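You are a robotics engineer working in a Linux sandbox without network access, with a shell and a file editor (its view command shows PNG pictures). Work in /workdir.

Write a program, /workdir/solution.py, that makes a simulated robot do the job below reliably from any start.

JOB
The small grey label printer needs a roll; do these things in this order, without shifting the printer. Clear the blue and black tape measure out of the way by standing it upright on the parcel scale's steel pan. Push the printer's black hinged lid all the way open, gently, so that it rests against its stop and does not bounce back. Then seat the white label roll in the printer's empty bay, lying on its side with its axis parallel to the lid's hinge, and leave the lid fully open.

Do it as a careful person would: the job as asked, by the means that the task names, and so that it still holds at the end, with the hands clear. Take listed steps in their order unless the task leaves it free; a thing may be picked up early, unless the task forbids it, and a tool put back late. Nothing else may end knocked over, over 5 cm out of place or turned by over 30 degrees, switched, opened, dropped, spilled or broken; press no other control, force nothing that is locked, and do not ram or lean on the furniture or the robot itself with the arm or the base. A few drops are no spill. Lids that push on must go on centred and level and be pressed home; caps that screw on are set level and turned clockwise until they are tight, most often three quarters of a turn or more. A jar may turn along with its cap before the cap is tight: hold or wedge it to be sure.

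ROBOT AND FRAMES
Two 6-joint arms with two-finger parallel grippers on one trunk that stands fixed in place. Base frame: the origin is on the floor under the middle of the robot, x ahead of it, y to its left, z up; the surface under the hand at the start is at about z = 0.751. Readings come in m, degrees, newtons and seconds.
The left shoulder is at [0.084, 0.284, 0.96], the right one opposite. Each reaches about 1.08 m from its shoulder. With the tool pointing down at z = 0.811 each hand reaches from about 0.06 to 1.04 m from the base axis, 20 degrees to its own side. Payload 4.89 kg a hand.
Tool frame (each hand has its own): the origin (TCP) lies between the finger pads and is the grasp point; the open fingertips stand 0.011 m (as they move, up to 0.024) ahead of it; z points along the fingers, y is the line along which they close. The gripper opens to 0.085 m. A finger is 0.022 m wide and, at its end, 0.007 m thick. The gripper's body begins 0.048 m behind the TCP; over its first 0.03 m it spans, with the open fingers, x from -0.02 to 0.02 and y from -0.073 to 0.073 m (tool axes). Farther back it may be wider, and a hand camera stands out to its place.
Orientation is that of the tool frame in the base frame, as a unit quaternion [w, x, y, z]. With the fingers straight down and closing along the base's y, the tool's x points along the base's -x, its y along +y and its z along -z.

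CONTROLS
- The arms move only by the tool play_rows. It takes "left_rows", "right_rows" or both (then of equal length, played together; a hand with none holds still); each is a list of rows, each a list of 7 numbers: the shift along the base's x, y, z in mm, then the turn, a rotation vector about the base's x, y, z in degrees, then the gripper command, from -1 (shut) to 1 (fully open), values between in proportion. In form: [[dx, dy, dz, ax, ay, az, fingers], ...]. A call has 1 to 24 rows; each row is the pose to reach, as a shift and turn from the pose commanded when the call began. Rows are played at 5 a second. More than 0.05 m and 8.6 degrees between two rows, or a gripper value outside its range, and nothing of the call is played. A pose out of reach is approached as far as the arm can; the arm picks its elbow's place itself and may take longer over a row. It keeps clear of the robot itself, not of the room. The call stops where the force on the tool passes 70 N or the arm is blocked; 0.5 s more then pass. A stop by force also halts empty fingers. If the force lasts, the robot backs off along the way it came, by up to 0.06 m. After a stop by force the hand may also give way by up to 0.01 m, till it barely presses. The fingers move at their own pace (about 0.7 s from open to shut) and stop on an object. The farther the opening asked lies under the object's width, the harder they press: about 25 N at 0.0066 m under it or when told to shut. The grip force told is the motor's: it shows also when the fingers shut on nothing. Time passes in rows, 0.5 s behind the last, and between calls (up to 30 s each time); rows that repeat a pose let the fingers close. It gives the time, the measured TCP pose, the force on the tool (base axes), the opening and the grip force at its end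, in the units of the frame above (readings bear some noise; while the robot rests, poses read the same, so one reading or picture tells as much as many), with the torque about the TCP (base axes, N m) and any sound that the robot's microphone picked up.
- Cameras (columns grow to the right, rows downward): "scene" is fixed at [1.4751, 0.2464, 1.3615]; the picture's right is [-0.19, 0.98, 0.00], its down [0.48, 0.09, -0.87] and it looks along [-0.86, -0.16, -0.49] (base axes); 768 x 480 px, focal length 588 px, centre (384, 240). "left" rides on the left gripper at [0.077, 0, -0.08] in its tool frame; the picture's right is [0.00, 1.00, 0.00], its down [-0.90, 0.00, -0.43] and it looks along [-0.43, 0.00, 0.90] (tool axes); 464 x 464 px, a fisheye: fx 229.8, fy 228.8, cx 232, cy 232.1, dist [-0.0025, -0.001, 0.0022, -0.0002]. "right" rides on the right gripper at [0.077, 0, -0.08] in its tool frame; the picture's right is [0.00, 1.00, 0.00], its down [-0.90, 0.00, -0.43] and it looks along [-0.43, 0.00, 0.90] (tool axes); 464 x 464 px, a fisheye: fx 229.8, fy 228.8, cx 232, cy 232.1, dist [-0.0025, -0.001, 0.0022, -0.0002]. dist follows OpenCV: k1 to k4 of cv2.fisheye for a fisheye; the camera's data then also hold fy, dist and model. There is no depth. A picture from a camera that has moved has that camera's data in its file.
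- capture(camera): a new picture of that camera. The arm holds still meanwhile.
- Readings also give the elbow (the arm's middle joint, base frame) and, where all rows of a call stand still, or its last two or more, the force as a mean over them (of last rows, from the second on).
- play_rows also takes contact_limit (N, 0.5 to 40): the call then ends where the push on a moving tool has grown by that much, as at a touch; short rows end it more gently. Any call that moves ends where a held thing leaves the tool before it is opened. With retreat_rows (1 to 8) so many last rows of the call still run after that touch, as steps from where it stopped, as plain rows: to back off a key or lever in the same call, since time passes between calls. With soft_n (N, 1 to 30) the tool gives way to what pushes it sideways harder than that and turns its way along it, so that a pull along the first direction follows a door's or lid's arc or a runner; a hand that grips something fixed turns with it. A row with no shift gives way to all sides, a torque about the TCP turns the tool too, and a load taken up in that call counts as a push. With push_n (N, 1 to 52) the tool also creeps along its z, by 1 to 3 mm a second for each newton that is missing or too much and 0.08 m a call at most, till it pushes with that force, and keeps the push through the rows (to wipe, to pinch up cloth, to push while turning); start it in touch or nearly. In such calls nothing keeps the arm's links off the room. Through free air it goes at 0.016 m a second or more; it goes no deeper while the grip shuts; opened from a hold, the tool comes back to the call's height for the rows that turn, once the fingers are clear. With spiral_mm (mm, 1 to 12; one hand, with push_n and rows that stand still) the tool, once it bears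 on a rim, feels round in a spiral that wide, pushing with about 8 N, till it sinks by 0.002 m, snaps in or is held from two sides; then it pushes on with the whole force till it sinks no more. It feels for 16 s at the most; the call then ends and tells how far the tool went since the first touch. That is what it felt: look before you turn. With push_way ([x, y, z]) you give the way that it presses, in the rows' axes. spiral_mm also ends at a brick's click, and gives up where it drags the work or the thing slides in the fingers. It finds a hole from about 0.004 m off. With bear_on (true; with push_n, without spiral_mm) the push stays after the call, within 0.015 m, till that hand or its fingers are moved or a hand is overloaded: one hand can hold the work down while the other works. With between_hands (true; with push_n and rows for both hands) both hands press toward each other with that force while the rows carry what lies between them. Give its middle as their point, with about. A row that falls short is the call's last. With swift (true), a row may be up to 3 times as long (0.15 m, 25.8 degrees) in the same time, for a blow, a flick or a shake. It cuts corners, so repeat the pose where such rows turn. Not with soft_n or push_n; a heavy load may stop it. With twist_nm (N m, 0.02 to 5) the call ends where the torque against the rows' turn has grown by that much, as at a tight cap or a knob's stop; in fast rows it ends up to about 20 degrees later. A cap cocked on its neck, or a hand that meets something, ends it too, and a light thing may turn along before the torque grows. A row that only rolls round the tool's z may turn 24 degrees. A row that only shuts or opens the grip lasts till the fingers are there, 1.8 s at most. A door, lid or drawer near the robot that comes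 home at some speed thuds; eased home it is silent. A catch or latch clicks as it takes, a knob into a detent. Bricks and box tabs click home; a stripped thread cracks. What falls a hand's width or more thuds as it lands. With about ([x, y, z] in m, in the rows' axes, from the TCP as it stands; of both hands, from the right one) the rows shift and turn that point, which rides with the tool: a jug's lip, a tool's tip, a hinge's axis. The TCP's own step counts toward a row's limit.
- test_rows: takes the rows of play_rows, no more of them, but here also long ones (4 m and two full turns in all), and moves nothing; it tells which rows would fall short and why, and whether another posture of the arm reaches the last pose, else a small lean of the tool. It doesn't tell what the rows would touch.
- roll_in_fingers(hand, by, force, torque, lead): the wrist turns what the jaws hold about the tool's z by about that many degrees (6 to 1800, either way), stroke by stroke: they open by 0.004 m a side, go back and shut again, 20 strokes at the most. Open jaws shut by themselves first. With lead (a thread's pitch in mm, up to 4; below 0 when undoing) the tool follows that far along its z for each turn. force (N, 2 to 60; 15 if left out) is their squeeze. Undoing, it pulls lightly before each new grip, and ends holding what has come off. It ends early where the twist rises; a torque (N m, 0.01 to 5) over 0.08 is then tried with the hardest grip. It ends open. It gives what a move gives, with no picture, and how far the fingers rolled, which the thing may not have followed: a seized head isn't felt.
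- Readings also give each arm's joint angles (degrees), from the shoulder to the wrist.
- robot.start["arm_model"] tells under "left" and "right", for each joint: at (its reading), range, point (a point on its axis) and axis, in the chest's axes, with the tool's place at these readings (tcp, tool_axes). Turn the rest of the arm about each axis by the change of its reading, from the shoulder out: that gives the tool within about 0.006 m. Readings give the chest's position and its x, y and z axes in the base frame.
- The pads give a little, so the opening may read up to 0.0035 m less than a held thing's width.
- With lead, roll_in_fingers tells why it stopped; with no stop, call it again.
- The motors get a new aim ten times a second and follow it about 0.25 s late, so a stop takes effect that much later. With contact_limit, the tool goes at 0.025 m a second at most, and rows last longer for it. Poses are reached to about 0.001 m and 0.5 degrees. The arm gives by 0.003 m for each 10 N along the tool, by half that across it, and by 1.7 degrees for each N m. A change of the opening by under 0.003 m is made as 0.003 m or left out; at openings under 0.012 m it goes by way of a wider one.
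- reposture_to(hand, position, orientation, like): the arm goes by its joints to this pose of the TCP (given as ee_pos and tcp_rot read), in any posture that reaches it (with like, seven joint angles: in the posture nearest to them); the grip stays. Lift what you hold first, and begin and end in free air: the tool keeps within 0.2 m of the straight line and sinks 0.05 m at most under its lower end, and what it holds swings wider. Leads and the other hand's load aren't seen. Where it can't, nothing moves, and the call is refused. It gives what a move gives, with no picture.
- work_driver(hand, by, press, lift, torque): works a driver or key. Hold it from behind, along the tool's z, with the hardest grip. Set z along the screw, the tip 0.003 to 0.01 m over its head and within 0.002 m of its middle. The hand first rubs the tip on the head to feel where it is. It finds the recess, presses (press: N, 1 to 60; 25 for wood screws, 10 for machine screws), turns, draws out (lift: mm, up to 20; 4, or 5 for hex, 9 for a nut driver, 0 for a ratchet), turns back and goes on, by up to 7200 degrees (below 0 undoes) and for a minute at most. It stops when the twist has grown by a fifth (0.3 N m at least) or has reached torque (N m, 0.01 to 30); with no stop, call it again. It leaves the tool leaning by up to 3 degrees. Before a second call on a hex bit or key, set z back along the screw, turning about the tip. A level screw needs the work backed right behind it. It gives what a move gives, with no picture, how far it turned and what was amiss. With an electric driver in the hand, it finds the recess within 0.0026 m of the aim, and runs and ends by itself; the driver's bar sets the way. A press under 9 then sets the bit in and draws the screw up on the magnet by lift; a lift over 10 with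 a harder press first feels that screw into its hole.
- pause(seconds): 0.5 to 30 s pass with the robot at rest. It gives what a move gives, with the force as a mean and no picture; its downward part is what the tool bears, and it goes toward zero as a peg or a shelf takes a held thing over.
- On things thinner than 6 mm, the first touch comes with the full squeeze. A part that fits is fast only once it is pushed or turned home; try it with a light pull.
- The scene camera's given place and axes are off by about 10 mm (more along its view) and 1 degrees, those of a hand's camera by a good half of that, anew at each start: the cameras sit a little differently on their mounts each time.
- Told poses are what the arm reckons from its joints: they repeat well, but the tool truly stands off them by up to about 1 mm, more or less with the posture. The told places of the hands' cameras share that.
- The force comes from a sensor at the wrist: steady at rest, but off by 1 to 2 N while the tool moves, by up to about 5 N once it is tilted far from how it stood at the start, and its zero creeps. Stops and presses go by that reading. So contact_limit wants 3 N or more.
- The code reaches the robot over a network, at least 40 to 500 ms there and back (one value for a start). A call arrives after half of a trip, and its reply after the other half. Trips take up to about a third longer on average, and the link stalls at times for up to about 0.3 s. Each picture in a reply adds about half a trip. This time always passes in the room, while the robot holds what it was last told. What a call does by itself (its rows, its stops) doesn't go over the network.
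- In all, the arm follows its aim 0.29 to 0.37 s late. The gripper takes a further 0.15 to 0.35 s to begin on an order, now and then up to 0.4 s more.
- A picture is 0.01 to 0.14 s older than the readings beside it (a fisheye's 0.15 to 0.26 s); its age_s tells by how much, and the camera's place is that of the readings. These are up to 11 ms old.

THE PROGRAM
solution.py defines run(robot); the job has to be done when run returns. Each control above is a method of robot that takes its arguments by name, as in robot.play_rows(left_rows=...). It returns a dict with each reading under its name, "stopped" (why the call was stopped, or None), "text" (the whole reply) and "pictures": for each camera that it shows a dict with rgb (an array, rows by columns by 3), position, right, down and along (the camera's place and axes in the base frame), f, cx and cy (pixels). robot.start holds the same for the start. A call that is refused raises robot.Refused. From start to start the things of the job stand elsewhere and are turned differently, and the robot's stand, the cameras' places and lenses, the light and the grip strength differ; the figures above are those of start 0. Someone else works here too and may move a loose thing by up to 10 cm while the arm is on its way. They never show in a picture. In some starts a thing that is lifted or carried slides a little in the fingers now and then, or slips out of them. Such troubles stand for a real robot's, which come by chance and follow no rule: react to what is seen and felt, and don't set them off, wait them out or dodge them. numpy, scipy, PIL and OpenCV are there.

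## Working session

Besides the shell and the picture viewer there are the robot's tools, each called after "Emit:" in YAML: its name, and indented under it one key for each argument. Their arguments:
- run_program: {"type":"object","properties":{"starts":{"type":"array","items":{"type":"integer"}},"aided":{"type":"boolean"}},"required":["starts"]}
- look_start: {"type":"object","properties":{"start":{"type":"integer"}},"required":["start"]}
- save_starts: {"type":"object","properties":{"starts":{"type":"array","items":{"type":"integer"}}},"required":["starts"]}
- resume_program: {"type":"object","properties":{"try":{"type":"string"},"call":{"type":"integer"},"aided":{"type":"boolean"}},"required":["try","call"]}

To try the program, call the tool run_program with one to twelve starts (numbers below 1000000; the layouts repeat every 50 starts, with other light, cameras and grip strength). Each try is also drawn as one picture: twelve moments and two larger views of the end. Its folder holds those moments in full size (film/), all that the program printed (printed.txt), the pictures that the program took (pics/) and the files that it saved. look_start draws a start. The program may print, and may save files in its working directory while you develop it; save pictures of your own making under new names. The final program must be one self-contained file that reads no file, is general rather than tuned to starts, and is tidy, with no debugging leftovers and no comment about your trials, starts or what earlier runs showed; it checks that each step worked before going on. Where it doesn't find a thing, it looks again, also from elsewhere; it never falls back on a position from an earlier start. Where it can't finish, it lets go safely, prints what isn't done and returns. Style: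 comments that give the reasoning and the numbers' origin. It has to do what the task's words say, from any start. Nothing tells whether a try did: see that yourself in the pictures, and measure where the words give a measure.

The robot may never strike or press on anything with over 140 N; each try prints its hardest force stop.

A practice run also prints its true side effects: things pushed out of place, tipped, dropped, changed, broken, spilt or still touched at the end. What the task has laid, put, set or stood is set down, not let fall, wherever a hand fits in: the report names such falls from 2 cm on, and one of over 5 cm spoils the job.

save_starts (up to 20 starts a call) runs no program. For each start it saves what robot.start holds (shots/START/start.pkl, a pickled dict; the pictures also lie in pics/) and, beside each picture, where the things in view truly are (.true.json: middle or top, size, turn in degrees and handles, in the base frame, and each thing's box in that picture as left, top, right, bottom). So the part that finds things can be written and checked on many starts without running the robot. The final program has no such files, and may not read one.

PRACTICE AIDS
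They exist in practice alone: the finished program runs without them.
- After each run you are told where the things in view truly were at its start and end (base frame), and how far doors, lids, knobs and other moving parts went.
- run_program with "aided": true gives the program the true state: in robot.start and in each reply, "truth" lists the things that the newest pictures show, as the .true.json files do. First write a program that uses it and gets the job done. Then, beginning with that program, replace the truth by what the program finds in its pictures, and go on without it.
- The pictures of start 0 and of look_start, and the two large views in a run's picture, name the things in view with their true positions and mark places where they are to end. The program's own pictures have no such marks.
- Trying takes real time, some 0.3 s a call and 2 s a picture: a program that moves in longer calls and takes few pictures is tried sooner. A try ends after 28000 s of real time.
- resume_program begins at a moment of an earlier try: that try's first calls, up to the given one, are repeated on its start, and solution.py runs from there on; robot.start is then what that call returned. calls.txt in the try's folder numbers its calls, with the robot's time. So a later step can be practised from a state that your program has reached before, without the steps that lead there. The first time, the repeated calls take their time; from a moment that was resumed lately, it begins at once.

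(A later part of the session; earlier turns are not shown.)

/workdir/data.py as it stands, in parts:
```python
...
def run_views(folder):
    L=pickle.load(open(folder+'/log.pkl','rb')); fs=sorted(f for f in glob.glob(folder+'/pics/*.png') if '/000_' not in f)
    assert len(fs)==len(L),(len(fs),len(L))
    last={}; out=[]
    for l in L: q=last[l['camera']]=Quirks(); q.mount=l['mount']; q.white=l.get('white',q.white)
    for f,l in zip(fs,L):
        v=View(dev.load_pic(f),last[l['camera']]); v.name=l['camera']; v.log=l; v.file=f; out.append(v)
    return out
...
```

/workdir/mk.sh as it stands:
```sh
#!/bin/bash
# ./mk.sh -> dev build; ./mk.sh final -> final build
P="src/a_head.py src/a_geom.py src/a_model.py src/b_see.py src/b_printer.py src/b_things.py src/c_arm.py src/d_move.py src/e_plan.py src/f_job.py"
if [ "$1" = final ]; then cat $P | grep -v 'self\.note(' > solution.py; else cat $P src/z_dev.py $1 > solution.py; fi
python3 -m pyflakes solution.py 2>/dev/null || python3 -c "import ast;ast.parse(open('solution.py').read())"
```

```bash
cd /workdir && head -c 29000 src/f_job.py
```

```text
# ---------------------------------------------------------------- the job

TRIES = 10  # at one step; a thing that is moved or slips out costs one


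def first(choices, what):
    for choice in choices:
        return choice
    raise Failed("the arm has no room or reach to " + what)


class Job:
    def __init__(self, robot):
        self.robot, self.room = robot, Room()
        self.hands = left, right = [Hand(robot, side, self.room) for side in ("left", "right")]
        left.other, right.other = right, left
        self.hand = left
        self.quirks = {name: Quirks() for name in ("scene", "left", "right")}
        self.tape, self.roll = Tape(), Roll()
        self.last_seen = {}  # by a loose thing's name: where it was last seen, put or lost
        self.lid_touched = self.stop_felt = False

    # ------------------------------------------------------------ looking

    def view(self, camera=None):
        camera = camera or self.hand.side
        return View(self.robot.capture(camera=camera)["pictures"][camera], self.quirks[camera])

    def look(self, target, distance, earlier, least=0.025):
        """A view of the target, unlike those from the earlier poses; its own pose is added to them."""
        hand = self.hand
        ways = (hand.route(place) for farther in (0, 0.06, 0.12)
                for _, (place,), _ in hand.ranked(viewpoints(target, distance + farther, earlier), least=least)[:16:4])
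        hand.follow(first(filter(None, ways), "look"), OPEN)
        earlier.append(hand.aim)
        return self.view()

    def find_printer(self):
        """A first guess of its frame, from the start's pictures or else from looks round high over the bench."""
        views = {name: View(picture, self.quirks[name]) for name, picture in self.robot.start["pictures"].items()}
        lookouts = [(hand, shift((x, y * side, 1.25)) @ turn(Z, heading) @ turn(Y, -25) @ turn(Z, 90 * side) @ DOWN)
                    for heading in (20, -20) for hand, side, x, y in ((self.hands[1], -1, 0.45, 0.12), (self.hands[0], 1, 0.35, 0.15))]
        while True:
            # The hand cameras are nearer and better placed than the scene camera, so they go first.
            guesses = [(name != "scene", merit, frame) for name, view in views.items() for frame, merit in [spot_printer(view)] if merit]
            if guesses:
                self.room.printer = self.room.bench = max(guesses, key=lambda guess: guess[:2])[2]
                return
            if not lookouts:
                raise Failed("the printer is not to be seen")
            hand, place = lookouts.pop(0)
            hand.travel(place)
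            views = {name: self.view(name) for name in (hand.side, "scene")}

    def choose_hand(self):
        """The arm nearer to the printer does the job; the other draws back."""
        rib = apply(self.room.printer, (RIB_U, 0, 0))
        self.hand = min(self.hands, key=lambda hand: np.linalg.norm(hand.arm.base - rib))
        self.draw_back(self.hand.other)

    def draw_back(self, hand):
        """High up and out to its own side. Where there is no way, the hand may as well stay."""
        side = np.sign(hand.arm.base[1])
        rests = [(0.05 * (0.5 - y), [shift((x, side * y, 1.24)) @ DOWN], None) for x in (0.3, 0.42) for y in (0.2, 0.3, 0.4, 0.5)]
        with contextlib.suppress(Failed):
            hand.follow(first(filter(None, (hand.route(rest) for _, (rest,), _ in hand.ranked(rests, least=0.04))), "draw back"), OPEN)

    def survey(self):
        """Views from several sides fix the printer, and how the camera sits, to under a millimetre."""
        room = self.room
        room.things[Tape.name] = room.printer, (*LID[:4], 0, 0.08)  # until it is seen: anywhere on the lid
        views, places = [], []
        for aside, distance in ((0, 0.2), (0, 0.15), (-0.07, 0.13), (0.07, 0.13), (0, 0.13), (-0.05, 0.15), (0.05, 0.15), (0, 0.17)):
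            views.append(self.look(apply(room.printer, (-0.16, aside, 0)), distance, places, least=0.03 if views else 0.05))
            guess, merit = spot_printer(views[0])
            room.printer, fitting = fit_printer(views, guess if merit and len(views) == 1 else room.printer, slice(0, 10))
            room.bench = room.printer
            self.note("survey", fitting)
            if fitting > 260:  # of 60 marks a view
                top = apply(room.printer, grid([-0.14], (-0.03, 0, 0.03), TOP_Z))
                white = np.median([view.colour(top) for view in views], (0, 1))
                views[0].quirks.white = white / white.mean()
                return
        raise Failed("the printer's outline does not fit its pictures")

    def check_printer(self, earlier):
        """Looks whether the printer still stands where it did. Gives the view and the lid's angle."""
        room = self.room
        for _ in range(4):
            view = self.look(apply(room.printer, (-0.09, 0, 0.02)), 0.17, earlier)
            for guess in (room.printer, spot_printer(view, room.printer[2, 3])[0]):
                frame, fitting = (None, 0) if guess is None else fit_printer([view], guess, slice(7, 10))
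                if fitting > 38:
                    if abs(apply(frame - room.printer, corners(LID))).max() > 0.0015:  # less is this one view's error
                        room.printer = frame
                    angle = lid_angle(view, frame)
                    room.swing_lid(angle)
                    self.note("check", fitting, angle)
                    return view, angle
        raise Failed("the printer's outline does not fit its pictures")

    def find_pan(self):
        room, places = self.room, []
        for u, v in ((-0.2, -0.33), (-0.3, -0.3), (-0.12, -0.3), (-0.2, -0.42), (-0.2, -0.2), (-0.35, -0.38), (-0.5, -0.3)):
            target = apply(room.bench, (u, v, PAN_UP - HINGE_UP))
            pan, merit = spot_pan(self.look(target, 0.27, places), target[2])
            self.note("pan", merit, frame=pan, name="scale platter")
            if merit:
                room.pan, room.things["scale"] = pan, (pan, SCALE)
                return
        raise Failed("the scale's pan is not to be seen")

    def locate(self, thing, likely):
        """The thing's frame, and three views that agree on it.

        Looks where it was last, or else at the likely place, and then all over the bench.
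        """
        room, overviews = self.room, []
        last = self.last_seen.get(thing.name, likely)
        tour = apply(room.bench, [(u, v, -0.06) for u, v in ((-0.18, -0.33), (-0.5, -0.3), (-0.45, 0), (-0.15, 0.08), (0.1, 0), (-0.6, -0.55))])
        for target in (last, last, *tour) * 2:
            with contextlib.suppress(Failed):  # a place that the arm cannot look at is passed over
                views = [self.look(target, 0.22, overviews)]
                glimpse, places = thing.spot(views, room.floor, target, 0.35), overviews[-1:]
                self.note("glimpse", frame=glimpse, name=thing.name, views=views, thing=thing)
                while glimpse is not None and len(views) < 5:
                    views.append(self.look(glimpse[:3, 3], 0.14, places))
                    frame = thing.spot(views[-3:], room.floor, glimpse[:3, 3], 0.15) if len(views) > 2 else None
                    if len(views) > 2: self.note("found", frame=frame, name=thing.name, views=views[-3:], thing=thing)
                    if frame is not None:
                        self.remember(thing, frame)
                        return frame, views[-3:]
        raise Stuck("the %s is not to be seen" % thing.name)

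    def remember(self, thing, frame):
        self.room.things[thing.name] = frame, thing.box
        self.last_seen[thing.name] = frame[:3, 3]

    # ------------------------------------------------------------ taking and setting down

    def plan(self, thing, grasps, placings):
        """The best way to take the thing that can end in one of the placings, or None."""
        hand, plans, holds = self.hand, [], set()
        for cost, taking, (hold, width) in hand.ranked(grasps, [thing.name]):
            if hold.tobytes() not in holds and all(cost < total for total, _ in plans):
                holds.add(hold.tobytes())
                onward = hand.ranked(placings(self.room, hold), (thing.name, "printer", "lid"), start=taking[1])
                plans += [(cost + more, (taking, width, placing, end)) for more, placing, end in onward[:1]]
        return min(plans, key=lambda plan: plan[0])[1] if plans else None

    def move(self, thing, frame, views, grasps, placings, put, stopovers):
        """One try at bringing the thing to its place. If no hold that it offers will do for that,
        it is laid down in a way that offers a better one. The caller looks what came of it."""
        hand, grasps = self.hand, list(grasps)
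        plan = self.plan(thing, grasps, placings)
        if plan is None:
            plan, put = self.plan(thing, grasps, stopovers), self.set_down
        if plan is None:
            raise Failed("the arm has no room or reach to take the %s" % thing.name)
        taking, width, placing, end = plan
        try:
            self.take(thing, frame, views, taking, width)
            hand.carry(placing[0])
            put(*placing)
            self.remember(thing, end)
        finally:
            if hand.load:
                self.put_back(thing, taking)

    def take(self, thing, frame, views, taking, width):
        """Picks the thing up, if a last look from just above still shows it there."""
        hand, room = self.hand, self.room
        hand.travel(taking[0], OPEN)
        view = self.view()
        resting = abs(frame[2, 3] - thing.height(frame) - room.floor(frame[:3, 3])) < 1e-6
        better = thing.refine([*views, view, view], frame, FINE, room.floor if resting else None)
        self.note("near", frame=better, name=thing.name, views=[view], thing=thing)
        if thing.merit(view, better) < 0.9 or apart(better, frame) > 0.008:
            raise Failed("the %s has moved" % thing.name)
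        near, grasp, lifted = better @ inverse(frame) @ taking
        hand.go(near)
        if not hand.touch(grasp, 0.005, 4) or apart(hand.pose, grasp) < 0.003:
            hand.set_grip(SHUT)
            hand.load = (inverse(grasp) @ better)[:3, 3], thing.radius, width
        self.note("grip", np.degrees(np.arccos(-grasp[2, 2])))
        if not hand.holds():
            hand.set_grip(OPEN)
            hand.go(near)
            raise Failed("the fingers did not get round the %s" % thing.name)
        del room.things[thing.name]
        hand.go(lifted, 0.01)

    def set_down(self, above, down, away):
        """Lets go only once the thing is felt to stand."""
        hand = self.hand
        hand.go(above)
        if not hand.touch(raised(-0.015, down), 0.002):
            raise Failed("nothing is felt under the load")
        self.note("down", (hand.pose - down)[2, 3])
        hand.set_grip(OPEN)
        hand.go(raised(max((hand.pose - down)[2, 3], 0), away))

    def put_back(self, thing, taking):
        """After a carry that failed: what is still held goes back where it was taken from."""
        hand = self.hand
        near, grasp, lifted = taking
        with contextlib.suppress(Failed):
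            if hand.holds():
                hand.carry(lifted)
                self.set_down(lifted, grasp, near)
        self.let_go()
        under = hand.pose[:3, 3] * (1, 1, 0) + (self.room.floor(hand.pose[:3, 3]) + 0.04) * Z
        self.remember(thing, shift(under))

    def let_go(self):
        """Lowers what is still held onto whatever is under it, opens the fingers and draws them back."""
        hand = self.hand
        if hand.load:
            with contextlib.suppress(Failed):
                if hand.holds():
                    hand.touch(raised(-0.3, hand.aim), 0.004)
            hand.set_grip(OPEN)
            hand.touch(hand.aim @ shift(-0.05 * Z), 0.005, 6)

    # ------------------------------------------------------------ the tape measure

    def clear_tape(self):
        room = self.room
        if room.pan is None:
            self.find_pan()
        tape, views = self.locate(self.tape, apply(room.printer, (-0.06, 0, 0.04)))
        # Within 18 degrees of upright it can only be standing on its foot; 45 mm is more than half its length.
        if tape[2, 2] > 0.95 and box_gap(tape[:3, 3], room.pan, (*PAN[:4], -1, 0.1)) < -0.045:
            return True
        self.move(self.tape, tape, views, tape_grasps(tape), tape_placings, self.set_down, tape_stopovers)
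        return False

    # ------------------------------------------------------------ the lid

    def unlatch(self):
        """Prises the lid out of its catch, which then holds it ajar."""
        hand, room = self.hand, self.room
        _, (above, pinch, *_), _ = first(hand.ranked(rib_levers(room.printer), ("printer", "lid"), least=0), "take the lid by its rib")
        hand.travel(above, jaws(0.07))
        hand.touch(raised(0.004, pinch), 0.005, 4)
        if not hand.touch(raised(-0.01, pinch), 0.001, 8 if self.lid_touched else 3):  # a lid left ajar is pressed shut first
            hand.go(above)
            raise Failed("the printer's top is not felt")
        error = (hand.pose - pinch)[2, 3] - (tip(RIB_LENGTH) - tip(hand.gap)) * pinch[2, 2]
        self.note("touch", error, np.degrees(np.arccos(-pinch[2, 2])))
        pinch = raised(error, pinch)
        if not self.lid_touched:  # touch gives the height better than pictures do
            room.printer, room.bench = raised(error, room.printer), raised(error, room.bench)
        self.lid_touched = True
        for angle in ROCKS:
            far = raised(0.001, rocked(room.printer, pinch, angle))
            hand.go(pinch)
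            hand.set_grip(SHUT)
            hand.play(line(pinch, far, step_turn=4.1) + [far] * 2 + [raised(0.003, far)] * 3)
            self.note("rocked")
            pull = hand.force[2]
            hand.set_grip(jaws(0.074))
            self.note("let go", hand.force[2] - pull)
            if hand.force[2] - pull < 5:  # that last lift takes about 3 N with a free lid, 7 N or more with a caught one
                break
        hand.go(raised(0.024, far))

    def sweep_lid(self, start):
        """Hooks a fingertip under the lid's edge, swings the lid up, and eases it against its stop."""
        hand, printer = self.hand, self.room.printer
        self.stop_felt = False
        _, _, hook = first(hand.ranked(lid_sweeps(printer), ("printer", "lid")), "lift the lid")
        hand.travel(raised(0.035, hook(start, -0.012)), OPEN)
        hand.go(hook(start, -0.012))
        hand.go(hook(start, -0.004))
        hand.touch(hook(start, 0.004), 0.0005)
        entry = hook(start, 0)
        depth = (hand.pose - entry)[:3, 3] @ (hook(start, 1) - entry)[:3, 3]
        self.note("entry", depth, hook.args[1:3], np.ravel(hook.args[3:]))

        def under(angle):  # the finger goes in deeper only once it lies flat enough not to jam
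            return hook(angle, depth + np.interp(angle, (3, 35, 70), (0, 0.0005, 0.010)))

        hand.go(under(start), 0.002, contact_limit=6)
        stopped = hand.play([under(a) for a in np.r_[start:LID_STOP - 5:2, LID_STOP - 5]], contact_limit=6)
        self.note("arc %s" % stopped)
        if not stopped:
            free = hand.feel()
            for angle in np.arange(LID_STOP - 4.5, LID_STOP + 4, 0.5):
                hand.play([under(angle)] * 3)
                if (free - hand.force) @ printer[:3, 0] > 2:  # the printer would slide at 8 N
                    self.stop_felt = True
                    break
            self.note("stop", angle)
            hand.go(under(LID_STOP - 5), 0.002)
        hand.go(hand.aim @ shift(-0.05 * Z))

    def open_lid(self):
        """A picture may be off by 8 degrees, so that the lid lies at its stop has to be felt as well."""
        angle = self.check_printer([])[1]
        if self.stop_felt and angle > LID_STOP - 10:
            return True
        if angle < 20:
            self.unlatch()
        self.sweep_lid(LID_AJAR if angle < 20 else min(angle, LID_STOP) - 15)
        self.room.swing_lid(LID_STOP)
        return False

    # ------------------------------------------------------------ the roll

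    def lower_into_bay(self, above, seat, away):
        """The side guides leave 6 mm at each end; if the roll lands on one or on the rim, it is tried a little aside."""
        hand = self.hand
        for aside in ((0, 0), (0, 0.005), (0, -0.005), (-0.004, 0), (0.004, 0), (0, 0.012), (0, -0.012)):
            place = shift(self.room.printer[:3, :2] @ aside) @ seat
            hand.go(raised(0.06, place), 0.01)
            hand.touch(place, 0.004, 3.5)
            self.note("seat", (hand.pose - seat)[2, 3])
            if (hand.pose - place)[2, 3] < 0.003:
                hand.set_grip(jaws(hand.gap + 0.004))  # the bay has no room for more
                hand.go(raised(0.045, place), 0.01)
                hand.go(away, grip=OPEN)
                return
        hand.go(raised(0.06, place), 0.01)
        hand.go(above)
        raise Failed("the roll does not go down into the bay")

    def roll_is_seated(self):
        places = []
        views = [self.check_printer(places)[0] for _ in range(2)]
        seated = self.room.printer @ ROLL_SEATED
        roll = self.roll.refine(views, seated, ROUGH[1:] + FINE)
        self.note("bay", (inverse(seated) @ roll)[:3, 3], frame=roll, name="roll", views=views, thing=self.roll)
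        seen = np.mean([self.roll.merit(view, roll) for view in views]) > 0.8
        return seen and apart(roll, seated) < 0.018 and abs(roll[:3, 0] @ seated[:3, 0]) > 0.98

    def seat_roll(self):
        room = self.room
        if Roll.name in self.last_seen and box_gap(self.last_seen[Roll.name], room.printer, PRINTER) < 0.1 and self.roll_is_seated():
            self.remember(self.roll, room.printer @ ROLL_SEATED)
            return True
        roll, views = self.locate(self.roll, apply(room.bench, (-0.5, -0.2, -0.03)))
        self.move(self.roll, roll, views, roll_grasps(roll), roll_placings, self.lower_into_bay, roll_stopovers)
        return False

    # ------------------------------------------------------------ all of it

    def get_bearings(self):
        if self.room.printer is None:
            self.find_printer()
            self.note("first")
            self.choose_hand()
        self.survey()
        return True

    def see_through(self, step):
        """A step looks whether it is done and tells so; if it is not, it makes one try."""
        trouble = "it does not stay as it is put"
        for _ in range(TRIES):
            try:
                if step():
                    return
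            except (Failed, self.robot.Refused) as mishap:
                trouble = str(mishap)
                self.note("TROUBLE %s" % trouble)
        raise Stuck(trouble)

    def run(self):
        steps = [("stand the tape measure on the pan", self.clear_tape), ("open the lid", self.open_lid), ("seat the roll", self.seat_roll)]
        undone = {name for name, _ in steps}
        try:
            self.see_through(self.get_bearings)
            for name, step in steps + steps[1::-1]:  # at the end, the earlier steps must still hold
                undone.add(name)
                self.see_through(step)
                undone.remove(name)
        except Stuck as trouble:
            print("Giving up: %s. Not done: %s." % (trouble, "; ".join(name for name, _ in steps if name in undone)))
        with contextlib.suppress(self.robot.Refused):
            self.let_go()
            self.draw_back(self.hand)
        self.note("end")


def run(robot):
    Job(robot).run()
```

```bash
cd /workdir && cat src/c_arm.py src/d_move.py src/z_dev.py
```

```text
# ---------------------------------------------------------------- the arm's shape and reach

# Balls (x, y, z, radius; tool frame) that cover the open gripper, and then its camera and the last wrist link.
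GRIPPER_BALLS = ([(x, y, 0.005, 0.0065) for x in (-0.005, 0.005) for y in (-0.046, 0.046)]
                 + [(0, y, z, r) for y in (-0.052, 0.052) for z, r in ((-0.014, 0.012), (-0.045, 0.024), (-0.075, 0.024))]
                 + [(0, 0, -0.07, 0.03)])
HAND_BALLS = np.array(GRIPPER_BALLS + [(0.085, 0, -0.095, 0.026), (-0.04, 0, -0.105, 0.034)]
                      + [(0, 0, z, 0.043) for z in (-0.11, -0.15, -0.19, -0.23, -0.26)])


class Arm:
    """Closed-form kinematics of one arm, in the elbow-up posture that it starts in.

    Three parallel joints swing in an upright plane that the first joint aims; the wrist stands
    out sideways from that plane. All lengths and signs are read from the robot's arm model.
    """

    def __init__(self, start, side):
        model = start["arm_model"][side]
        used = [0, 1, 3, 4, 5, 6]  # the third entry is a dummy joint
        point = np.array(model["point"])[used] + start["chest position"]
        axis = np.array(model["axis"])[used]
        across = axis[1]
        self.limits = np.array(model["range"])[used]
        self.base = point[0]
        self.sense = np.sign(axis[0, 2])  # the two arms are mirror images
        self.out = (point - self.base) @ across
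        flat = point - np.outer(self.out, across)
        self.upper, self.fore = np.linalg.norm(np.diff(flat[1:4], axis=0), axis=1)
        self.wrist = abs((point[5] - point[4]) @ axis[4])
        self.hand = abs((np.array(model["tcp"]) + start["chest position"] - point[4]) @ axis[5])

    def _plane(self, tcp, tool_z):
        """Heading of the arm's plane, its normal, and the direction of the middle wrist link."""
        centre = tcp - self.hand * tool_z - self.base
        span = np.maximum(np.hypot(centre[:, 0], centre[:, 1]), abs(self.out[4]) + 1e-6)
        heading = np.arctan2(centre[:, 1], centre[:, 0]) - np.arcsin(self.out[4] / span)
        across = np.stack([-np.sin(heading), np.cos(heading), 0 * heading], -1)
        return centre, heading, across, unit(np.cross(tool_z, across))

    def solve(self, poses):
        """For tool poses: joint angles, degrees left to the nearest limit, and covering balls."""
        poses = np.asarray(poses).reshape(-1, 4, 4)
        tool_x, tool_y, tool_z, tcp = (poses[:, :3, k] for k in range(4))
        centre, heading, across, link = self._plane(tcp, tool_z)
        ahead = np.cross(across, Z)
        inner = centre - self.wrist * link
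        r, h = (inner * ahead).sum(-1), inner[:, 2]
        cos_elbow = (r * r + h * h - self.upper ** 2 - self.fore ** 2) / (2 * self.upper * self.fore)
        bend = np.arccos(np.clip(cos_elbow, -1, 1))
        lean = np.arctan2(r, h) - np.arctan2(self.fore * np.sin(bend), self.upper + self.fore * np.cos(bend))
        q = np.degrees(np.stack([
            self.sense * heading, lean, bend,
            lean + bend + np.arctan2(link[:, 2], (link * ahead).sum(-1)),
            np.arccos(np.clip(self.sense * (tool_z * across).sum(-1), -1, 1)),
            self.sense * np.arctan2((tool_y * link).sum(-1), -(tool_x * link).sum(-1))], -1))
        spare = np.minimum(q - self.limits[:, 0], self.limits[:, 1] - q).min(-1)
        # The wrist is singular where the tool lies along the plane's normal: keep 20 degrees off.
        spare = np.minimum(spare, np.minimum(q[:, 4], 180 - q[:, 4]) - 20)
        spare = np.minimum(spare, q[:, 3] - 20)  # below that the hand folds back under the forearm
        spare = np.where(np.hypot(centre[:, 0], centre[:, 1]) > 0.22, spare, -90)

        elbow = self.base + self.upper * (np.sin(lean)[:, None] * ahead + np.cos(lean)[:, None] * Z)
        wrist2 = self.base + inner
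        wrist1 = wrist2 + (self.out[3] - self.out[4]) * across
        outward = -np.sign(self.out[4]) * across
        balls = [(self.base + t * (elbow - self.base) + self.out[1] * across, 0.062) for t in np.linspace(0, 1, 7)]
        balls += [(elbow + t * (wrist1 - elbow), 0.039) for t in np.linspace(0, 1, 21)]
        balls += [(elbow - 0.02 * outward, 0.06), (wrist1 + 0.02 * outward, 0.045), ((wrist1 + wrist2) / 2, 0.042), (wrist2 - 0.02 * link, 0.045),
                  (wrist2 + 0.04 * link, 0.042)]
        hand = np.einsum("nij,kj->nki", poses[:, :3, :3], HAND_BALLS[:, :3]) + tcp[:, None]
        centres = np.concatenate([hand, np.stack([c for c, _ in balls], 1)], 1)
        return q, spare, centres, np.r_[HAND_BALLS[:, 3], [radius for _, radius in balls]]

    def sweep(self, a, b, step=0.04):
        """Poses from a to b: the TCP goes straight and the last joint never passes its end stop."""
        rolls = self.solve([a, b])[0][:, 5] * self.sense
        t = np.linspace(0, 1, 121)[:, None]
        tcp = a[:3, 3] + t * (b[:3, 3] - a[:3, 3])
        tool_z = unit(a[:3, 2] + t * (b[:3, 2] - a[:3, 2]))
        way = self.rolled(tcp, tool_z, rolls[0] + t[:, 0] * (rolls[1] - rolls[0]))
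        turns = Rotation.from_matrix(way[1:, :3, :3] @ way[:-1, :3, :3].transpose(0, 2, 1)).magnitude()
        effort = np.cumsum(np.maximum(np.degrees(turns) / 6.0, np.linalg.norm(np.diff(tcp, axis=0), axis=1) / step))
        marks = np.linspace(0, effort[-1], int(effort[-1]) + 2)[1:-1]
        return list(way[np.searchsorted(effort, marks) + 1]) + [b]

    def rolled(self, tcp, tool_z, roll):
        """Tool poses from their places, directions and last joint angles."""
        link = self._plane(tcp, tool_z)[3]
        roll = np.radians(roll)[:, None]
        tool_x = -np.cos(roll) * link - np.sin(roll) * np.cross(tool_z, link)
        out = np.tile(np.eye(4), (len(tcp), 1, 1))
        out[:, :3] = np.stack([tool_x, np.cross(tool_z, tool_x), tool_z, tcp], -1)
        return out


# ---------------------------------------------------------------- moving

OPEN, SHUT = 1.0, -1.0
JAW = 0.085  # full opening


class Failed(Exception):
    """Something did not work this time."""


class Stuck(Exception):
    """The job cannot be finished."""


def jaws(width):
    """Gripper command for that opening."""
    return float(np.clip(2 * width / JAW - 1, SHUT, OPEN))


class Hand:
    """One arm with its gripper. The room tells what it has to keep clear of."""

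    def __init__(self, robot, side, room):
        self.robot, self.side, self.room = robot, side, room
        self.arm = Arm(robot.start, side)
        self.other = None
        self.grip = OPEN
        self.load = None  # what it carries: middle (tool frame), radius, width between the fingers
        self.read(robot.start)
        self.aim = self.pose  # the commanded pose, from which rows count

    def read(self, reply):
        rot = Rotation.from_quat(np.roll(reply[self.side + "_tcp_rot"], -1)).as_matrix()
        self.pose = pose(rot, reply[self.side + "_ee_pos"])
        self.force = np.array(reply[self.side + "_force"])
        self.gap = reply[self.side + "_finger_gap"]

    def holds(self):
        return self.load is not None and abs(self.gap - self.load[2]) < 0.006

    def play(self, poses, grip=None, **options):
        """Goes through these poses; returns why it was stopped, or None."""
        self.grip = self.grip if grip is None else grip
        for begin in range(0, len(poses), 24):
            part = poses[begin:begin + 24]
            rows = [[*(1000 * (p[:3, 3] - self.aim[:3, 3])), *turn_between(self.aim, p), self.grip] for p in part]
            reply = self.robot.play_rows(**{self.side + "_rows": np.round(rows, 3).tolist()}, **options)
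            self.read(reply)
            # A row out of reach is cut short without a stop being told, so compare for oneself.
            stopped = reply["stopped"] or ("it fell short" if apart(self.pose, part[-1]) > 0.015 else None)
            self.aim = self.pose if stopped else part[-1]
            if self.load and not self.holds():
                raise Failed("the load has slipped out of the fingers")
            if stopped:
                return stopped
        return None

    def set_grip(self, grip):
        self.load = None
        self.play([self.aim] * 4, grip)

    def feel(self):
        """The force at rest, which is much steadier than that read in motion."""
        self.read(self.robot.pause(seconds=0.5))
        return self.force

    def go(self, goal, step=0.02, **options):
        """Straight to the goal, so far a row."""
        return self.play(line(self.aim, goal, step), **options)

    def touch(self, goal, step, limit=3):
        """Straight toward the goal until something is in the way; tells whether something was.

        The force reading wavers in motion, so a touch counts only when a second try gets no farther.
        """
        for attempt in range(8):
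            before = self.pose
            if not self.go(goal, min(step, 0.001) if attempt else step, contact_limit=limit + 0.5 * (attempt > 0)):
                return False
            if attempt and apart(self.pose, before) < 0.0015:
                break
        return True

    def room_left(self, poses, touching=()):
        """For each pose, the least distance to anything in the room; below 0 also when out of reach.

        The gripper may come near the things named in touching.
        """
        poses = np.asarray(poses).reshape(-1, 4, 4)
        _, spare, centres, radii = self.arm.solve(poses)
        left = (spare - 4) * 0.002  # a degree of joint travel counts like 2 mm of room
        for name, frame, box in self.room.obstacles():
            skip = len(GRIPPER_BALLS) if name in touching else 0
            left = np.minimum(left, (box_gap(centres[:, skip:], frame, box) - radii[skip:]).min(1))
        if self.load:
            left = np.minimum(left, self.room.clearance(placed(poses, self.load[0][None])[:, 0]) - self.load[1])
        _, _, others, other_radii = self.other.arm.solve(self.other.pose)
        between = np.linalg.norm(centres[:, ::2, None] - others[0, ::2], axis=-1) - radii[::2, None] - other_radii[::2]
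        return np.minimum(left, between.min((1, 2)) - 0.03)

    def ranked(self, options, touching=(), least=0.002, start=None):
        """The options that leave that much room, the best first, each as its cost, poses and note."""
        options = list(options)
        if not options:
            return []
        dislikes, poses, notes = zip(*options)
        poses = np.array(poses)
        room = self.room_left(poses, touching).reshape(poses.shape[:2]).min(1)
        rolls = self.arm.solve(poses)[0][:, 5].reshape(poses.shape[:2])
        rolling = abs(np.diff(rolls, prepend=self.arm.solve(self.aim if start is None else start)[0][0, 5])).sum(1)
        cost = np.array(dislikes) + 0.05 * np.exp((least - room) / 0.01) + 2e-5 * rolling
        return [(cost[k], poses[k], notes[k]) for k in np.argsort(cost) if room[k] >= least and abs(rolls[k]).max() < 165]

    def route(self, goal):
        """A clear way to the goal, or None. Two via poses are bent away from what is in the way."""
        start = self.aim
        needed = min(0.02, *(self.room_left([start, goal]) - 0.004))
        rolls = self.arm.solve([start, goal])[0][:, 5] * self.arm.sense
        t = np.array([[0.25], [0.75]])
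        vias = np.c_[start[:3, 3] + t * (goal - start)[:3, 3], start[:3, 2] + t * (goal - start)[:3, 2], rolls[0] + t * (rolls[1] - rolls[0])]
        spread = np.array([0.08, 0.08, 0.08, 0.2, 0.2, 0.0, 25.0])  # of a via's place, direction and roll

        def rate(trial):
            stops = [start, *self.arm.rolled(trial[:, :3], unit(trial[:, 3:6]), trial[:, 6]), goal]
            way = [p for a, b in zip(stops, stops[1:]) for p in self.arm.sweep(a, b)]
            left = self.room_left(way)
            return 0.04 * len(way) + 10 * np.maximum(0.04 - left, 0).sum() + 100 * max(needed - left.min(), 0), way, left.min()

        best = rate(vias)
        dice = np.random.default_rng(0)
        for attempt in range(600):
            if best[2] > 0.035 or (attempt > 120 and best[2] >= needed):
                break
            trial = vias + dice.normal(size=vias.shape) * spread * dice.uniform(0.2, 1.2) * (dice.random(vias.shape) < 0.5)
            rated = rate(trial)
            if rated[0] < best[0]:
                vias, best = trial, rated
        return best[1] if best[2] >= needed else None

    def follow(self, way, grip=None):
        """Along a way through free air, which nothing should stop."""
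        if way is None:
            raise Failed("the %s arm finds no clear way" % self.side)
        stopped = self.play([*way, way[-1], way[-1]], grip)
        if stopped:
            raise Failed("the %s arm did not get through: %s" % (self.side, stopped))
        self.aim = self.pose  # at rest in free air the two agree; this clears what earlier stops left unknown

    def travel(self, goal, grip=None):
        self.follow(self.route(goal), grip)

    def carry(self, goal):
        """Takes the load to the goal, if it can, straight and just clear of things: it then has not far to fall."""
        way = np.array([self.aim, *self.arm.sweep(self.aim, goal, 0.03)])
        middles = placed(way, self.load[0][None])
        heights = self.room.bench[2, 3] + np.arange(-0.05, 0.3, 0.004)
        clear = self.room.clearance(middles * (1, 1, 0) + heights[:, None] * Z) > self.load[1] + 0.01
        span = np.linalg.norm(middles[..., :2] - middles[:, 0, :2], axis=-1)
        way[:, 2, 3] += (heights[clear.argmax(1)] - span).max(1) - middles[:, 0, 2]  # slopes of 45 degrees at most
        stops = [self.aim, *way, goal]
        if self.room_left(way).min() > min(0.008, self.room_left([way[0], goal]).min() - 0.002) > -0.004:
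            self.follow([p for a, b in zip(stops, stops[1:]) for p in line(a, b, 0.045)])
        else:
            self.go(way[0])
            self.travel(goal)


import pickle
np.set_printoptions(precision=4,suppress=True,linewidth=200)
LM={'bench lamp switch':(-0.4355,0.238),'print button':(-0.175,0.045),'printer switch':(-0.175,-0.045)}
def true_frame(T,far=True):
    a=[(0,0)]; b=[T['printer lid']['pivot'][:2]]
    for k,v in LM.items():
        if k in T and (far or 'print' in k): a.append(v); b.append(T[k]['centre'][:2])
    a=np.array(a);b=np.array(b); A=(a-a.mean(0))@[1,1j];B=(b-b.mean(0))@[1,1j]
    y=np.angle((B*A.conj()).sum()); F=np.eye(4); F[:2,:2]=[[np.cos(y),-np.sin(y)],[np.sin(y),np.cos(y)]]
    F[:2,3]=b.mean(0)-F[:2,:2]@a.mean(0); F[2,3]=T['printer lid']['pivot'][2]
    return F
def say(*a): print(*a,file=open('notes.txt','a'))
class Spy:
    def __init__(s,robot):
        s.r=robot; s.start=robot.start; s.Refused=robot.Refused; s.T={}; s.log=[]; s.calls=[]; s.F=None; s.n=0; s.see(robot.start)
    def see(s,r):
        for t in r.get('truth') or []: s.T[t['name']]=t
        if s.F is None and 'printer lid' in s.T and 'print button' in s.T: s.F=true_frame(s.T); s.p0=np.array(s.T['printer lid']['pivot']); s.c0=np.array(s.T['print button']['centre'])
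    def __getattr__(s,name):
        def call(**k):
            r=getattr(s.r,name)(**k); s.n+=1; s.see(r)
            s.calls.append((s.n,name,k,{a:b for a,b in r.items() if a!='pictures'}))
            if name=='capture':
                j=s.job; q=j.quirks[k['camera']]; s.log.append(dict(n=s.n,camera=k['camera'],truth=dict(s.T),printer=j.room.printer,bench=j.room.bench,pan=j.room.pan,mount=q.mount.copy(),white=q.white,hand=j.hand.pose,F=s.F,things=dict(j.room.things)))
            else:
                x=[l for l in r['text'].split('\n') if l and not l.startswith(('left','right','chest','time','truth'))]
                if (x or r['stopped']) and not ('contact_limit' in k and 'heard' not in r['text'] and 'as was asked' in str(r['stopped'])): say('   #%d'%s.n,str(x).replace('; the commanded pose is now the measured one','')[:250])
            return r
        return call
def note(self,tag,*more,frame=None,name=None,views=(),thing=None):
    s=self.robot; h=self.hand; F=self.room.printer; out=['#%d %.0fs %s'%(s.n,s.calls[-1][3].get('time_s',0) if s.calls else 0,tag)]
    if name:
        t=s.T.get({'roll':'label roll'}.get(name,name)); m=180 if name=='roll' else 360
        if frame is None: out+=['NONE']
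        else:
            out+=[name[:4],'at',apply(inverse(F),frame[:3,3]).round(3),'up',frame[2,:3].round(),'merit',np.round([thing.merit(v,frame) for v in views],2)]
            if t: D=inverse(shift(t.get('top',t.get('centre')))@turn(Z,t['yaw']))@frame; out+=['err',(D[:3,3]*1000).round(1),round((np.degrees(np.arctan2(D[1,0],D[0,0]))+m/2)%m-m/2,1),'tilt',t.get('tilt')]
    elif tag in('first','survey','check'):
        if s.F is not None: D=inverse(true_frame(s.T,False) if tag=='check' else s.F)@F; out+=['err at rib',((apply(D,(-0.11,0,0))-(-0.11,0,0))*1000).round(1),np.degrees(D[1,0]).round(2),'lid',s.T['printer lid']['now']]
    else:
        if 'printer lid' in s.T and s.F is not None: t=s.T['printer lid']; out+=['lid',t['now'],((t['pivot']-s.p0)*1000).round(0),((s.T['print button']['centre']-s.c0)*1000).round(0)]
        if F is not None: out+=['F',(h.force@F[:3,:3]).round(1),'gap',h.gap]
    say(*out,*[np.round(m,4) for m in more])
Job.note=note
def run(robot):
    spy=Spy(robot); job=spy.job=Job(spy)
    try: job.run()
    finally: pickle.dump(spy.log,open('log.pkl','wb')); pickle.dump(spy.calls,open('calls.pkl','wb'))
```

```bash
cd /workdir && cat data.py brief.py mkresume.py b1.py calls.py; ls runs | tail -40; ls shots | wc -l
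```

```text
from off import *
import os
def run_views(folder):
    L=pickle.load(open(folder+'/log.pkl','rb')); fs=sorted(f for f in glob.glob(folder+'/pics/*.png') if '/000_' not in f)
    assert len(fs)==len(L),(len(fs),len(L))
    last={}; out=[]
    for l in L: q=last[l['camera']]=Quirks(); q.mount=l['mount']; q.white=l.get('white',q.white)
    for f,l in zip(fs,L):
        v=View(dev.load_pic(f),last[l['camera']]); v.name=l['camera']; v.log=l; v.file=f; out.append(v)
    return out
def tpose(t): return shift(t.get('top',t.get('centre')))@turn(Z,t['yaw'])
def vortho(v,F,a,b,res):
    A,B=np.meshgrid(np.arange(*a,res),np.arange(*b,res)[::-1]); P=apply(F,np.stack([A,B,0*A],-1))
    uv=v.project(P).astype(np.float32); return cv2.remap(v.rgb[:,:,::-1].copy(),uv[...,0],uv[...,1],cv2.INTER_CUBIC).clip(0,255)
import sys,glob,re,numpy as np
def nums(s): return [float(x) for x in re.findall(r'-?\d+\.?\d*',s)]
for f in sorted(glob.glob('runs/%s*/notes.txt'%sys.argv[1]),key=lambda f:nums(f)):
    out=[]; extra=[]
    for l in open(f):
        w=l.split(); 
        if l.startswith('   #'):
            if 'held thing' not in l and 'heard: click' not in l: extra.append(l.strip()[:160])
            continue
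        tag=w[2]
        if tag=='TROUBLE': extra.append(w[0]+' '+l.split('TROUBLE')[1].split(' lid ')[0].strip())
        elif 'NONE' in l: out.append(w[0]+tag[:4]+'0')
        elif tag in('pan','found','near') and 'err' in l:
            e=nums(l.split('err')[1].split('tilt')[0]); 
            if np.hypot(*e[:2])>(10 if tag=='pan' else 3) or abs(e[3])>6: out.append('%s%s err%s'%(w[0],tag,np.round(e).astype(int).tolist()))
        elif tag=='down': out.append('down%.0f'%(1000*float(w[-1])))
        elif tag=='touch': out.append('tilt%.0f'%float(w[-1]))
        elif tag=='let': out.append('ajar%s/%sN'%(w[5],w[-1]))
        elif tag=='entry': out.append('in%.1f'%(1000*nums(l.split('gap')[1])[1]))
        elif tag=='arc' and w[3]!='None': extra.append(l[:90])
        elif tag=='stop': out.append('stop'+w[-1])
        elif tag=='seat': out.append('seat%.0f'%(1000*float(w[-1])))
        elif tag=='bay': out.append('bay'+l.split('merit ')[1].split(']')[0].replace('  ',' ')+']')
        elif tag=='end': out.append('END %s %s'%(w[1],re.sub(r'[ .]+',' ',l.split('lid')[1].split('F')[0]) if 'lid' in l else ''))
    print(f.split('/')[1][9:],*out[:24]); 
    for e in extra[:8]: print('     ',e)
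import pickle,sys,os,numpy as np,dev
run,call,body=sys.argv[1],int(sys.argv[2]),sys.argv[3]
L=[l for l in pickle.load(open('runs/%s/log.pkl'%run,'rb')) if l['n']<=call][-1]
st=dev.start(int(run.split('start')[1])%50)
D=dict(L=L,arm_model=st['arm_model'])
open('/tmp/res.py','w').write('''
D=pickle.loads(%r)
def run(robot):
    robot.start.setdefault('arm_model',D['arm_model']); L=D['L']
    spy=Spy(robot); spy.T={**L['truth'],**spy.T}; spy.F=L['F']; spy.p0=np.array(L['truth']['printer lid']['pivot']); spy.c0=np.array(L['truth']['print button']['centre'])
    job=spy.job=Job(spy); room=job.room
    job.hand=job.hands[L['camera']=='right']; q=job.quirks[L['camera']]; q.mount=L['mount']; q.white=L['white']
    room.printer,room.bench,room.pan,room.things=L['printer'],L['bench'],L['pan'],L['things']
    try: body(job,job.hand,room,spy)
    finally: pickle.dump(spy.log,open('log.pkl','wb')); pickle.dump(spy.calls,open('calls.pkl','wb'))
'''%pickle.dumps(D)+open(body).read())
os.system('./mk.sh /tmp/res.py')
def body(job,hand,room,spy):
    printer=room.printer
    _, _, hook = first(hand.ranked(lid_sweeps(printer), ("printer", "lid")), "lift the lid")
    hand.travel(raised(0.035, hook(1.3, -0.012)), OPEN)
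    hand.go(hook(1.3,-0.012))
    for a in (1.8,1.3,0.8,0.3,-0.2,-0.7,1.8,1.3,0.8,0.3,-0.2):
        hand.go(hook(a, -0.004)); hand.touch(hook(a, 0.006), 0.0005)
        e=(hand.pose-hook(a,0))[:3,3]@printer[:3,:3]
        job.note('probe',a,e*1000)
        hand.go(hook(a,-0.004)); hand.aim=hand.pose
import pickle,sys,numpy as np
np.set_printoptions(precision=1,suppress=True,linewidth=200)
for n,name,k,r in pickle.load(open('runs/%s/calls.pkl'%sys.argv[1],'rb')):
    if int(sys.argv[2])<=n<=int(sys.argv[3]) and name!='capture':
        sd='right' if 'right_rows' in k else 'left'; rows=k.get(sd+'_rows',[[]])
        print(n,r['time_s'],len(rows),np.array(rows[-1]),k.get('contact_limit'),r[sd+'_ee_pos'],r[sd+'_force'],r[sd+'_ft_torque'],r[sd+'_finger_gap'],r[sd+'_finger_force'],str(r['stopped'])[:18],r[sd+'_joint angles'] if len(sys.argv)>4 else '')
016_start22
017_start13
017_start22
018_start22
018_start27
018_start35
018_start37
018_start4
018_start5
018_start51
018_start8
019_start35
020_start35
021_start35
022_start2
022_start3
022_start35
022_start4
023_start0
023_start13
023_start2
023_start27
023_start3
023_start31
024_start1
024_start10
024_start14
024_start18
024_start19
024_start20
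024_start23
024_start4
024_start54
024_start7
025_start1
025_start14
025_start18
025_start20
026_start14
027_start14
40
```

```bash
cd /workdir && ./mk.sh && cat off.py dev.py | head -60; cat runs/024_start23/notes.txt | head -30; cat > t40.py <<'E'
from data import *
import re
ims=[]
for run in sorted(glob.glob('runs/02[345]*')):
    V=run_views(run); ns=[int(l.split()[0][1:]) for l in open(run+'/notes.txt') if len(l.split())>2 and l.split()[2]=='pan']
    for v in V:
        if v.log['n'] in ns[:1]:
            im=v.rgb[:,:,::-1].astype(np.uint8).copy()[:400]; cv2.putText(im,run[5:],(5,20),0,0.6,(0,255,255),2); ims.append(cv2.resize(im,None,fx=0.8,fy=0.8))
while len(ims)%5: ims.append(ims[0]*0)
cv2.imwrite('m.png',np.vstack([np.hstack(ims[i:i+5]) for i in range(0,len(ims),5)]))
E
python3 t40.py
```

```text
import dev,time,glob,pickle
exec(''.join(open('src/%s.py'%n).read() for n in ['a_geom','a_model','b_see','b_printer']+(['b_things'] if glob.glob('src/b_things.py') else [])+['c_arm','d_move','e_plan','f_job']))
class Rb: pass
def mock(s):
    r=Rb(); r.start=dev.start(s); j=Job(r); F=j.room.printer=j.room.bench=dev.true_frame(s)
    h=j.hand=j.hands[s in(13,19)]; h.other.pose=shift((0.42,0.5*np.sign(h.other.arm.base[1]),1.24))@DOWN
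    return j,h,F
def why(h,poses,touching=()):
    poses=np.asarray(poses).reshape(-1,4,4); q,sp,c,rad=h.arm.solve(poses); out=[((sp.min()-4)*.002,'joint',sp.argmin())]
    for name,fr,box in h.room.obstacles():
        k=11*(name in touching); g=box_gap(c[:,k:],fr,box)-rad[k:]; i=np.unravel_index(g.argmin(),g.shape); out.append((g.min(),name+':ball%d'%(i[1]+k),i[0]))
    return ['%.0f %s p%d'%(1000*g,n,i) for g,n,i in sorted(out)[:2]]
import json,pickle,glob,os,numpy as np,cv2
from mont import mont
np.set_printoptions(precision=4,suppress=True,linewidth=200)
def load_pic(png):
    d=json.load(open(png[:-4]+'.json'))
    d={k:(np.array(v) if isinstance(v,list) else v) for k,v in d.items()}
    d['rgb']=cv2.imread(png)[:,:,::-1].copy()
    return d
def truth(s):
    T={}
    for c in ['scene','left','right']:
        for t in json.load(open(f'shots/{s}/pics/000_{c}.true.json'))['things']:
            T[t['name']]=t
    return T
LM={'tape measure':(-0.060,0),'bench lamp switch':(-0.4355,0.238),'print button':(-0.175,0.045),'printer switch':(-0.175,-0.045),'short carton flap':(-0.155,-0.596),'cleaning rag':(-0.56,0.121),'printer lid':(-0.0615,0)}
def true_frame(s):
    T=truth(s%50); a=[(0,0),(-0.1115,0)]; b=[T['printer lid']['pivot'][:2],T['printer lid']['handles'][0][:2]]
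    for k,v in LM.items():
        if k in T: a.append(v); b.append(T[k]['centre'][:2])
    a=np.array(a);b=np.array(b); A=(a-a.mean(0))@[1,1j];B=(b-b.mean(0))@[1,1j]
    y=np.angle((B*A.conj()).sum()); F=np.eye(4); F[:2,:2]=[[np.cos(y),-np.sin(y)],[np.sin(y),np.cos(y)]]
    F[:2,3]=b.mean(0)-F[:2,:2]@a.mean(0); F[2,3]=T['printer lid']['pivot'][2]
    return F
def proj(pic,P):
    Q=(np.asarray(P,float)-pic['position'])@np.array([pic['right'],pic['down'],pic['along']]).T
    if pic.get('model')=='fisheye':
        r=np.hypot(Q[...,0],Q[...,1])+1e-12; t=np.arctan2(r,Q[...,2]); k=pic['dist']
        s=t*(1+k[0]*t**2+k[1]*t**4+k[2]*t**6+k[3]*t**8)/r
    else: s=1/np.maximum(Q[...,2],1e-3)
    return np.stack([pic['cx']+pic['f']*s*Q[...,0],pic['cy']+pic.get('fy',pic['f'])*s*Q[...,1]],-1)
def ray(pic,uv):
    uv=np.asarray(uv,float); x=(uv[...,0]-pic['cx'])/pic['f'];y=(uv[...,1]-pic['cy'])/pic.get('fy',pic['f'])
    if pic.get('model')=='fisheye':
        r=np.hypot(x,y)+1e-12;t=r.copy();k=pic['dist']
        for _ in range(5): t=r/(1+k[0]*t**2+k[1]*t**4+k[2]*t**6+k[3]*t**8)
        d=np.stack([x/r*np.sin(t),y/r*np.sin(t),np.cos(t)],-1)
    else: d=np.stack([x,y,np.ones_like(x)],-1); d/=np.linalg.norm(d,axis=-1,keepdims=True)
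    return d@np.array([pic['right'],pic['down'],pic['along']])
def box_edges(b):
    lo,hi=np.array(b[0::2]),np.array(b[1::2]); E=[]
    for a in range(3):
        for i in (0,1):
            for j in (0,1):
                p=lo.copy(); o=[k for k in range(3) if k!=a]
                p[o[0]]=(lo,hi)[i][o[0]];p[o[1]]=(lo,hi)[j][o[1]]; q=p.copy();q[a]=hi[a];E.append((p,q))
    return E
def draw(pic,F,boxes=(),sc=2,edges=(),col=(0,255,255),im=None):
    if im is None: im=cv2.resize(pic['rgb'][:,:,::-1],None,fx=sc,fy=sc,interpolation=cv2.INTER_CUBIC)
#0 0s first err at rib [ 3.4 -7.8  4. ] 0.17 lid -0.0
#3 0s survey err at rib [ 5.  -0.3 -0.1] 0.51 lid -0.0 60
#6 0s survey err at rib [ 0.3 -0.3 -0.2] 0.14 lid -0.0 120
#8 0s survey err at rib [ 0.3 -0.1 -1.2] 0.02 lid -0.0 180
#11 0s survey err at rib [ 0.3 -0.2 -1.1] 0.03 lid -0.0 228
#14 0s survey err at rib [ 0.3 -0.1 -1.2] 0.07 lid -0.0 286
#16 0s pan NONE 0
#18 0s pan NONE 0
#21 0s pan NONE 0
#23 0s pan NONE 0
#25 0s pan NONE 0
#27 0s pan NONE 0
#29 0s pan NONE 0
#29 0s TROUBLE the scale's pan is not to be seen lid -0.0 [0. 0. 0.] [0. 0. 0.] F [ 0.1 -0.4 -0.7] gap 0.0853
#31 0s pan NONE 0
#34 0s pan NONE 0
#36 0s pan NONE 0
#39 0s pan NONE 0
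#41 0s pan NONE 0
#43 0s pan NONE 0
#45 0s pan NONE 0
#45 0s TROUBLE the scale's pan is not to be seen lid -0.0 [0. 0. 0.] [0. 0. 0.] F [ 0.2 -0.7 -0.2] gap 0.0853
#47 0s pan NONE 0
#49 0s pan NONE 0
#51 0s pan NONE 0
#53 0s pan NONE 0
#55 0s pan NONE 0
#57 0s pan NONE 0
#60 0s pan NONE 0
#60 0s TROUBLE the scale's pan is not to be seen lid -0.0 [0. 0. 0.] [0. 0. 0.] F [ 0.1 -0.6  0.1] gap 0.0853
```

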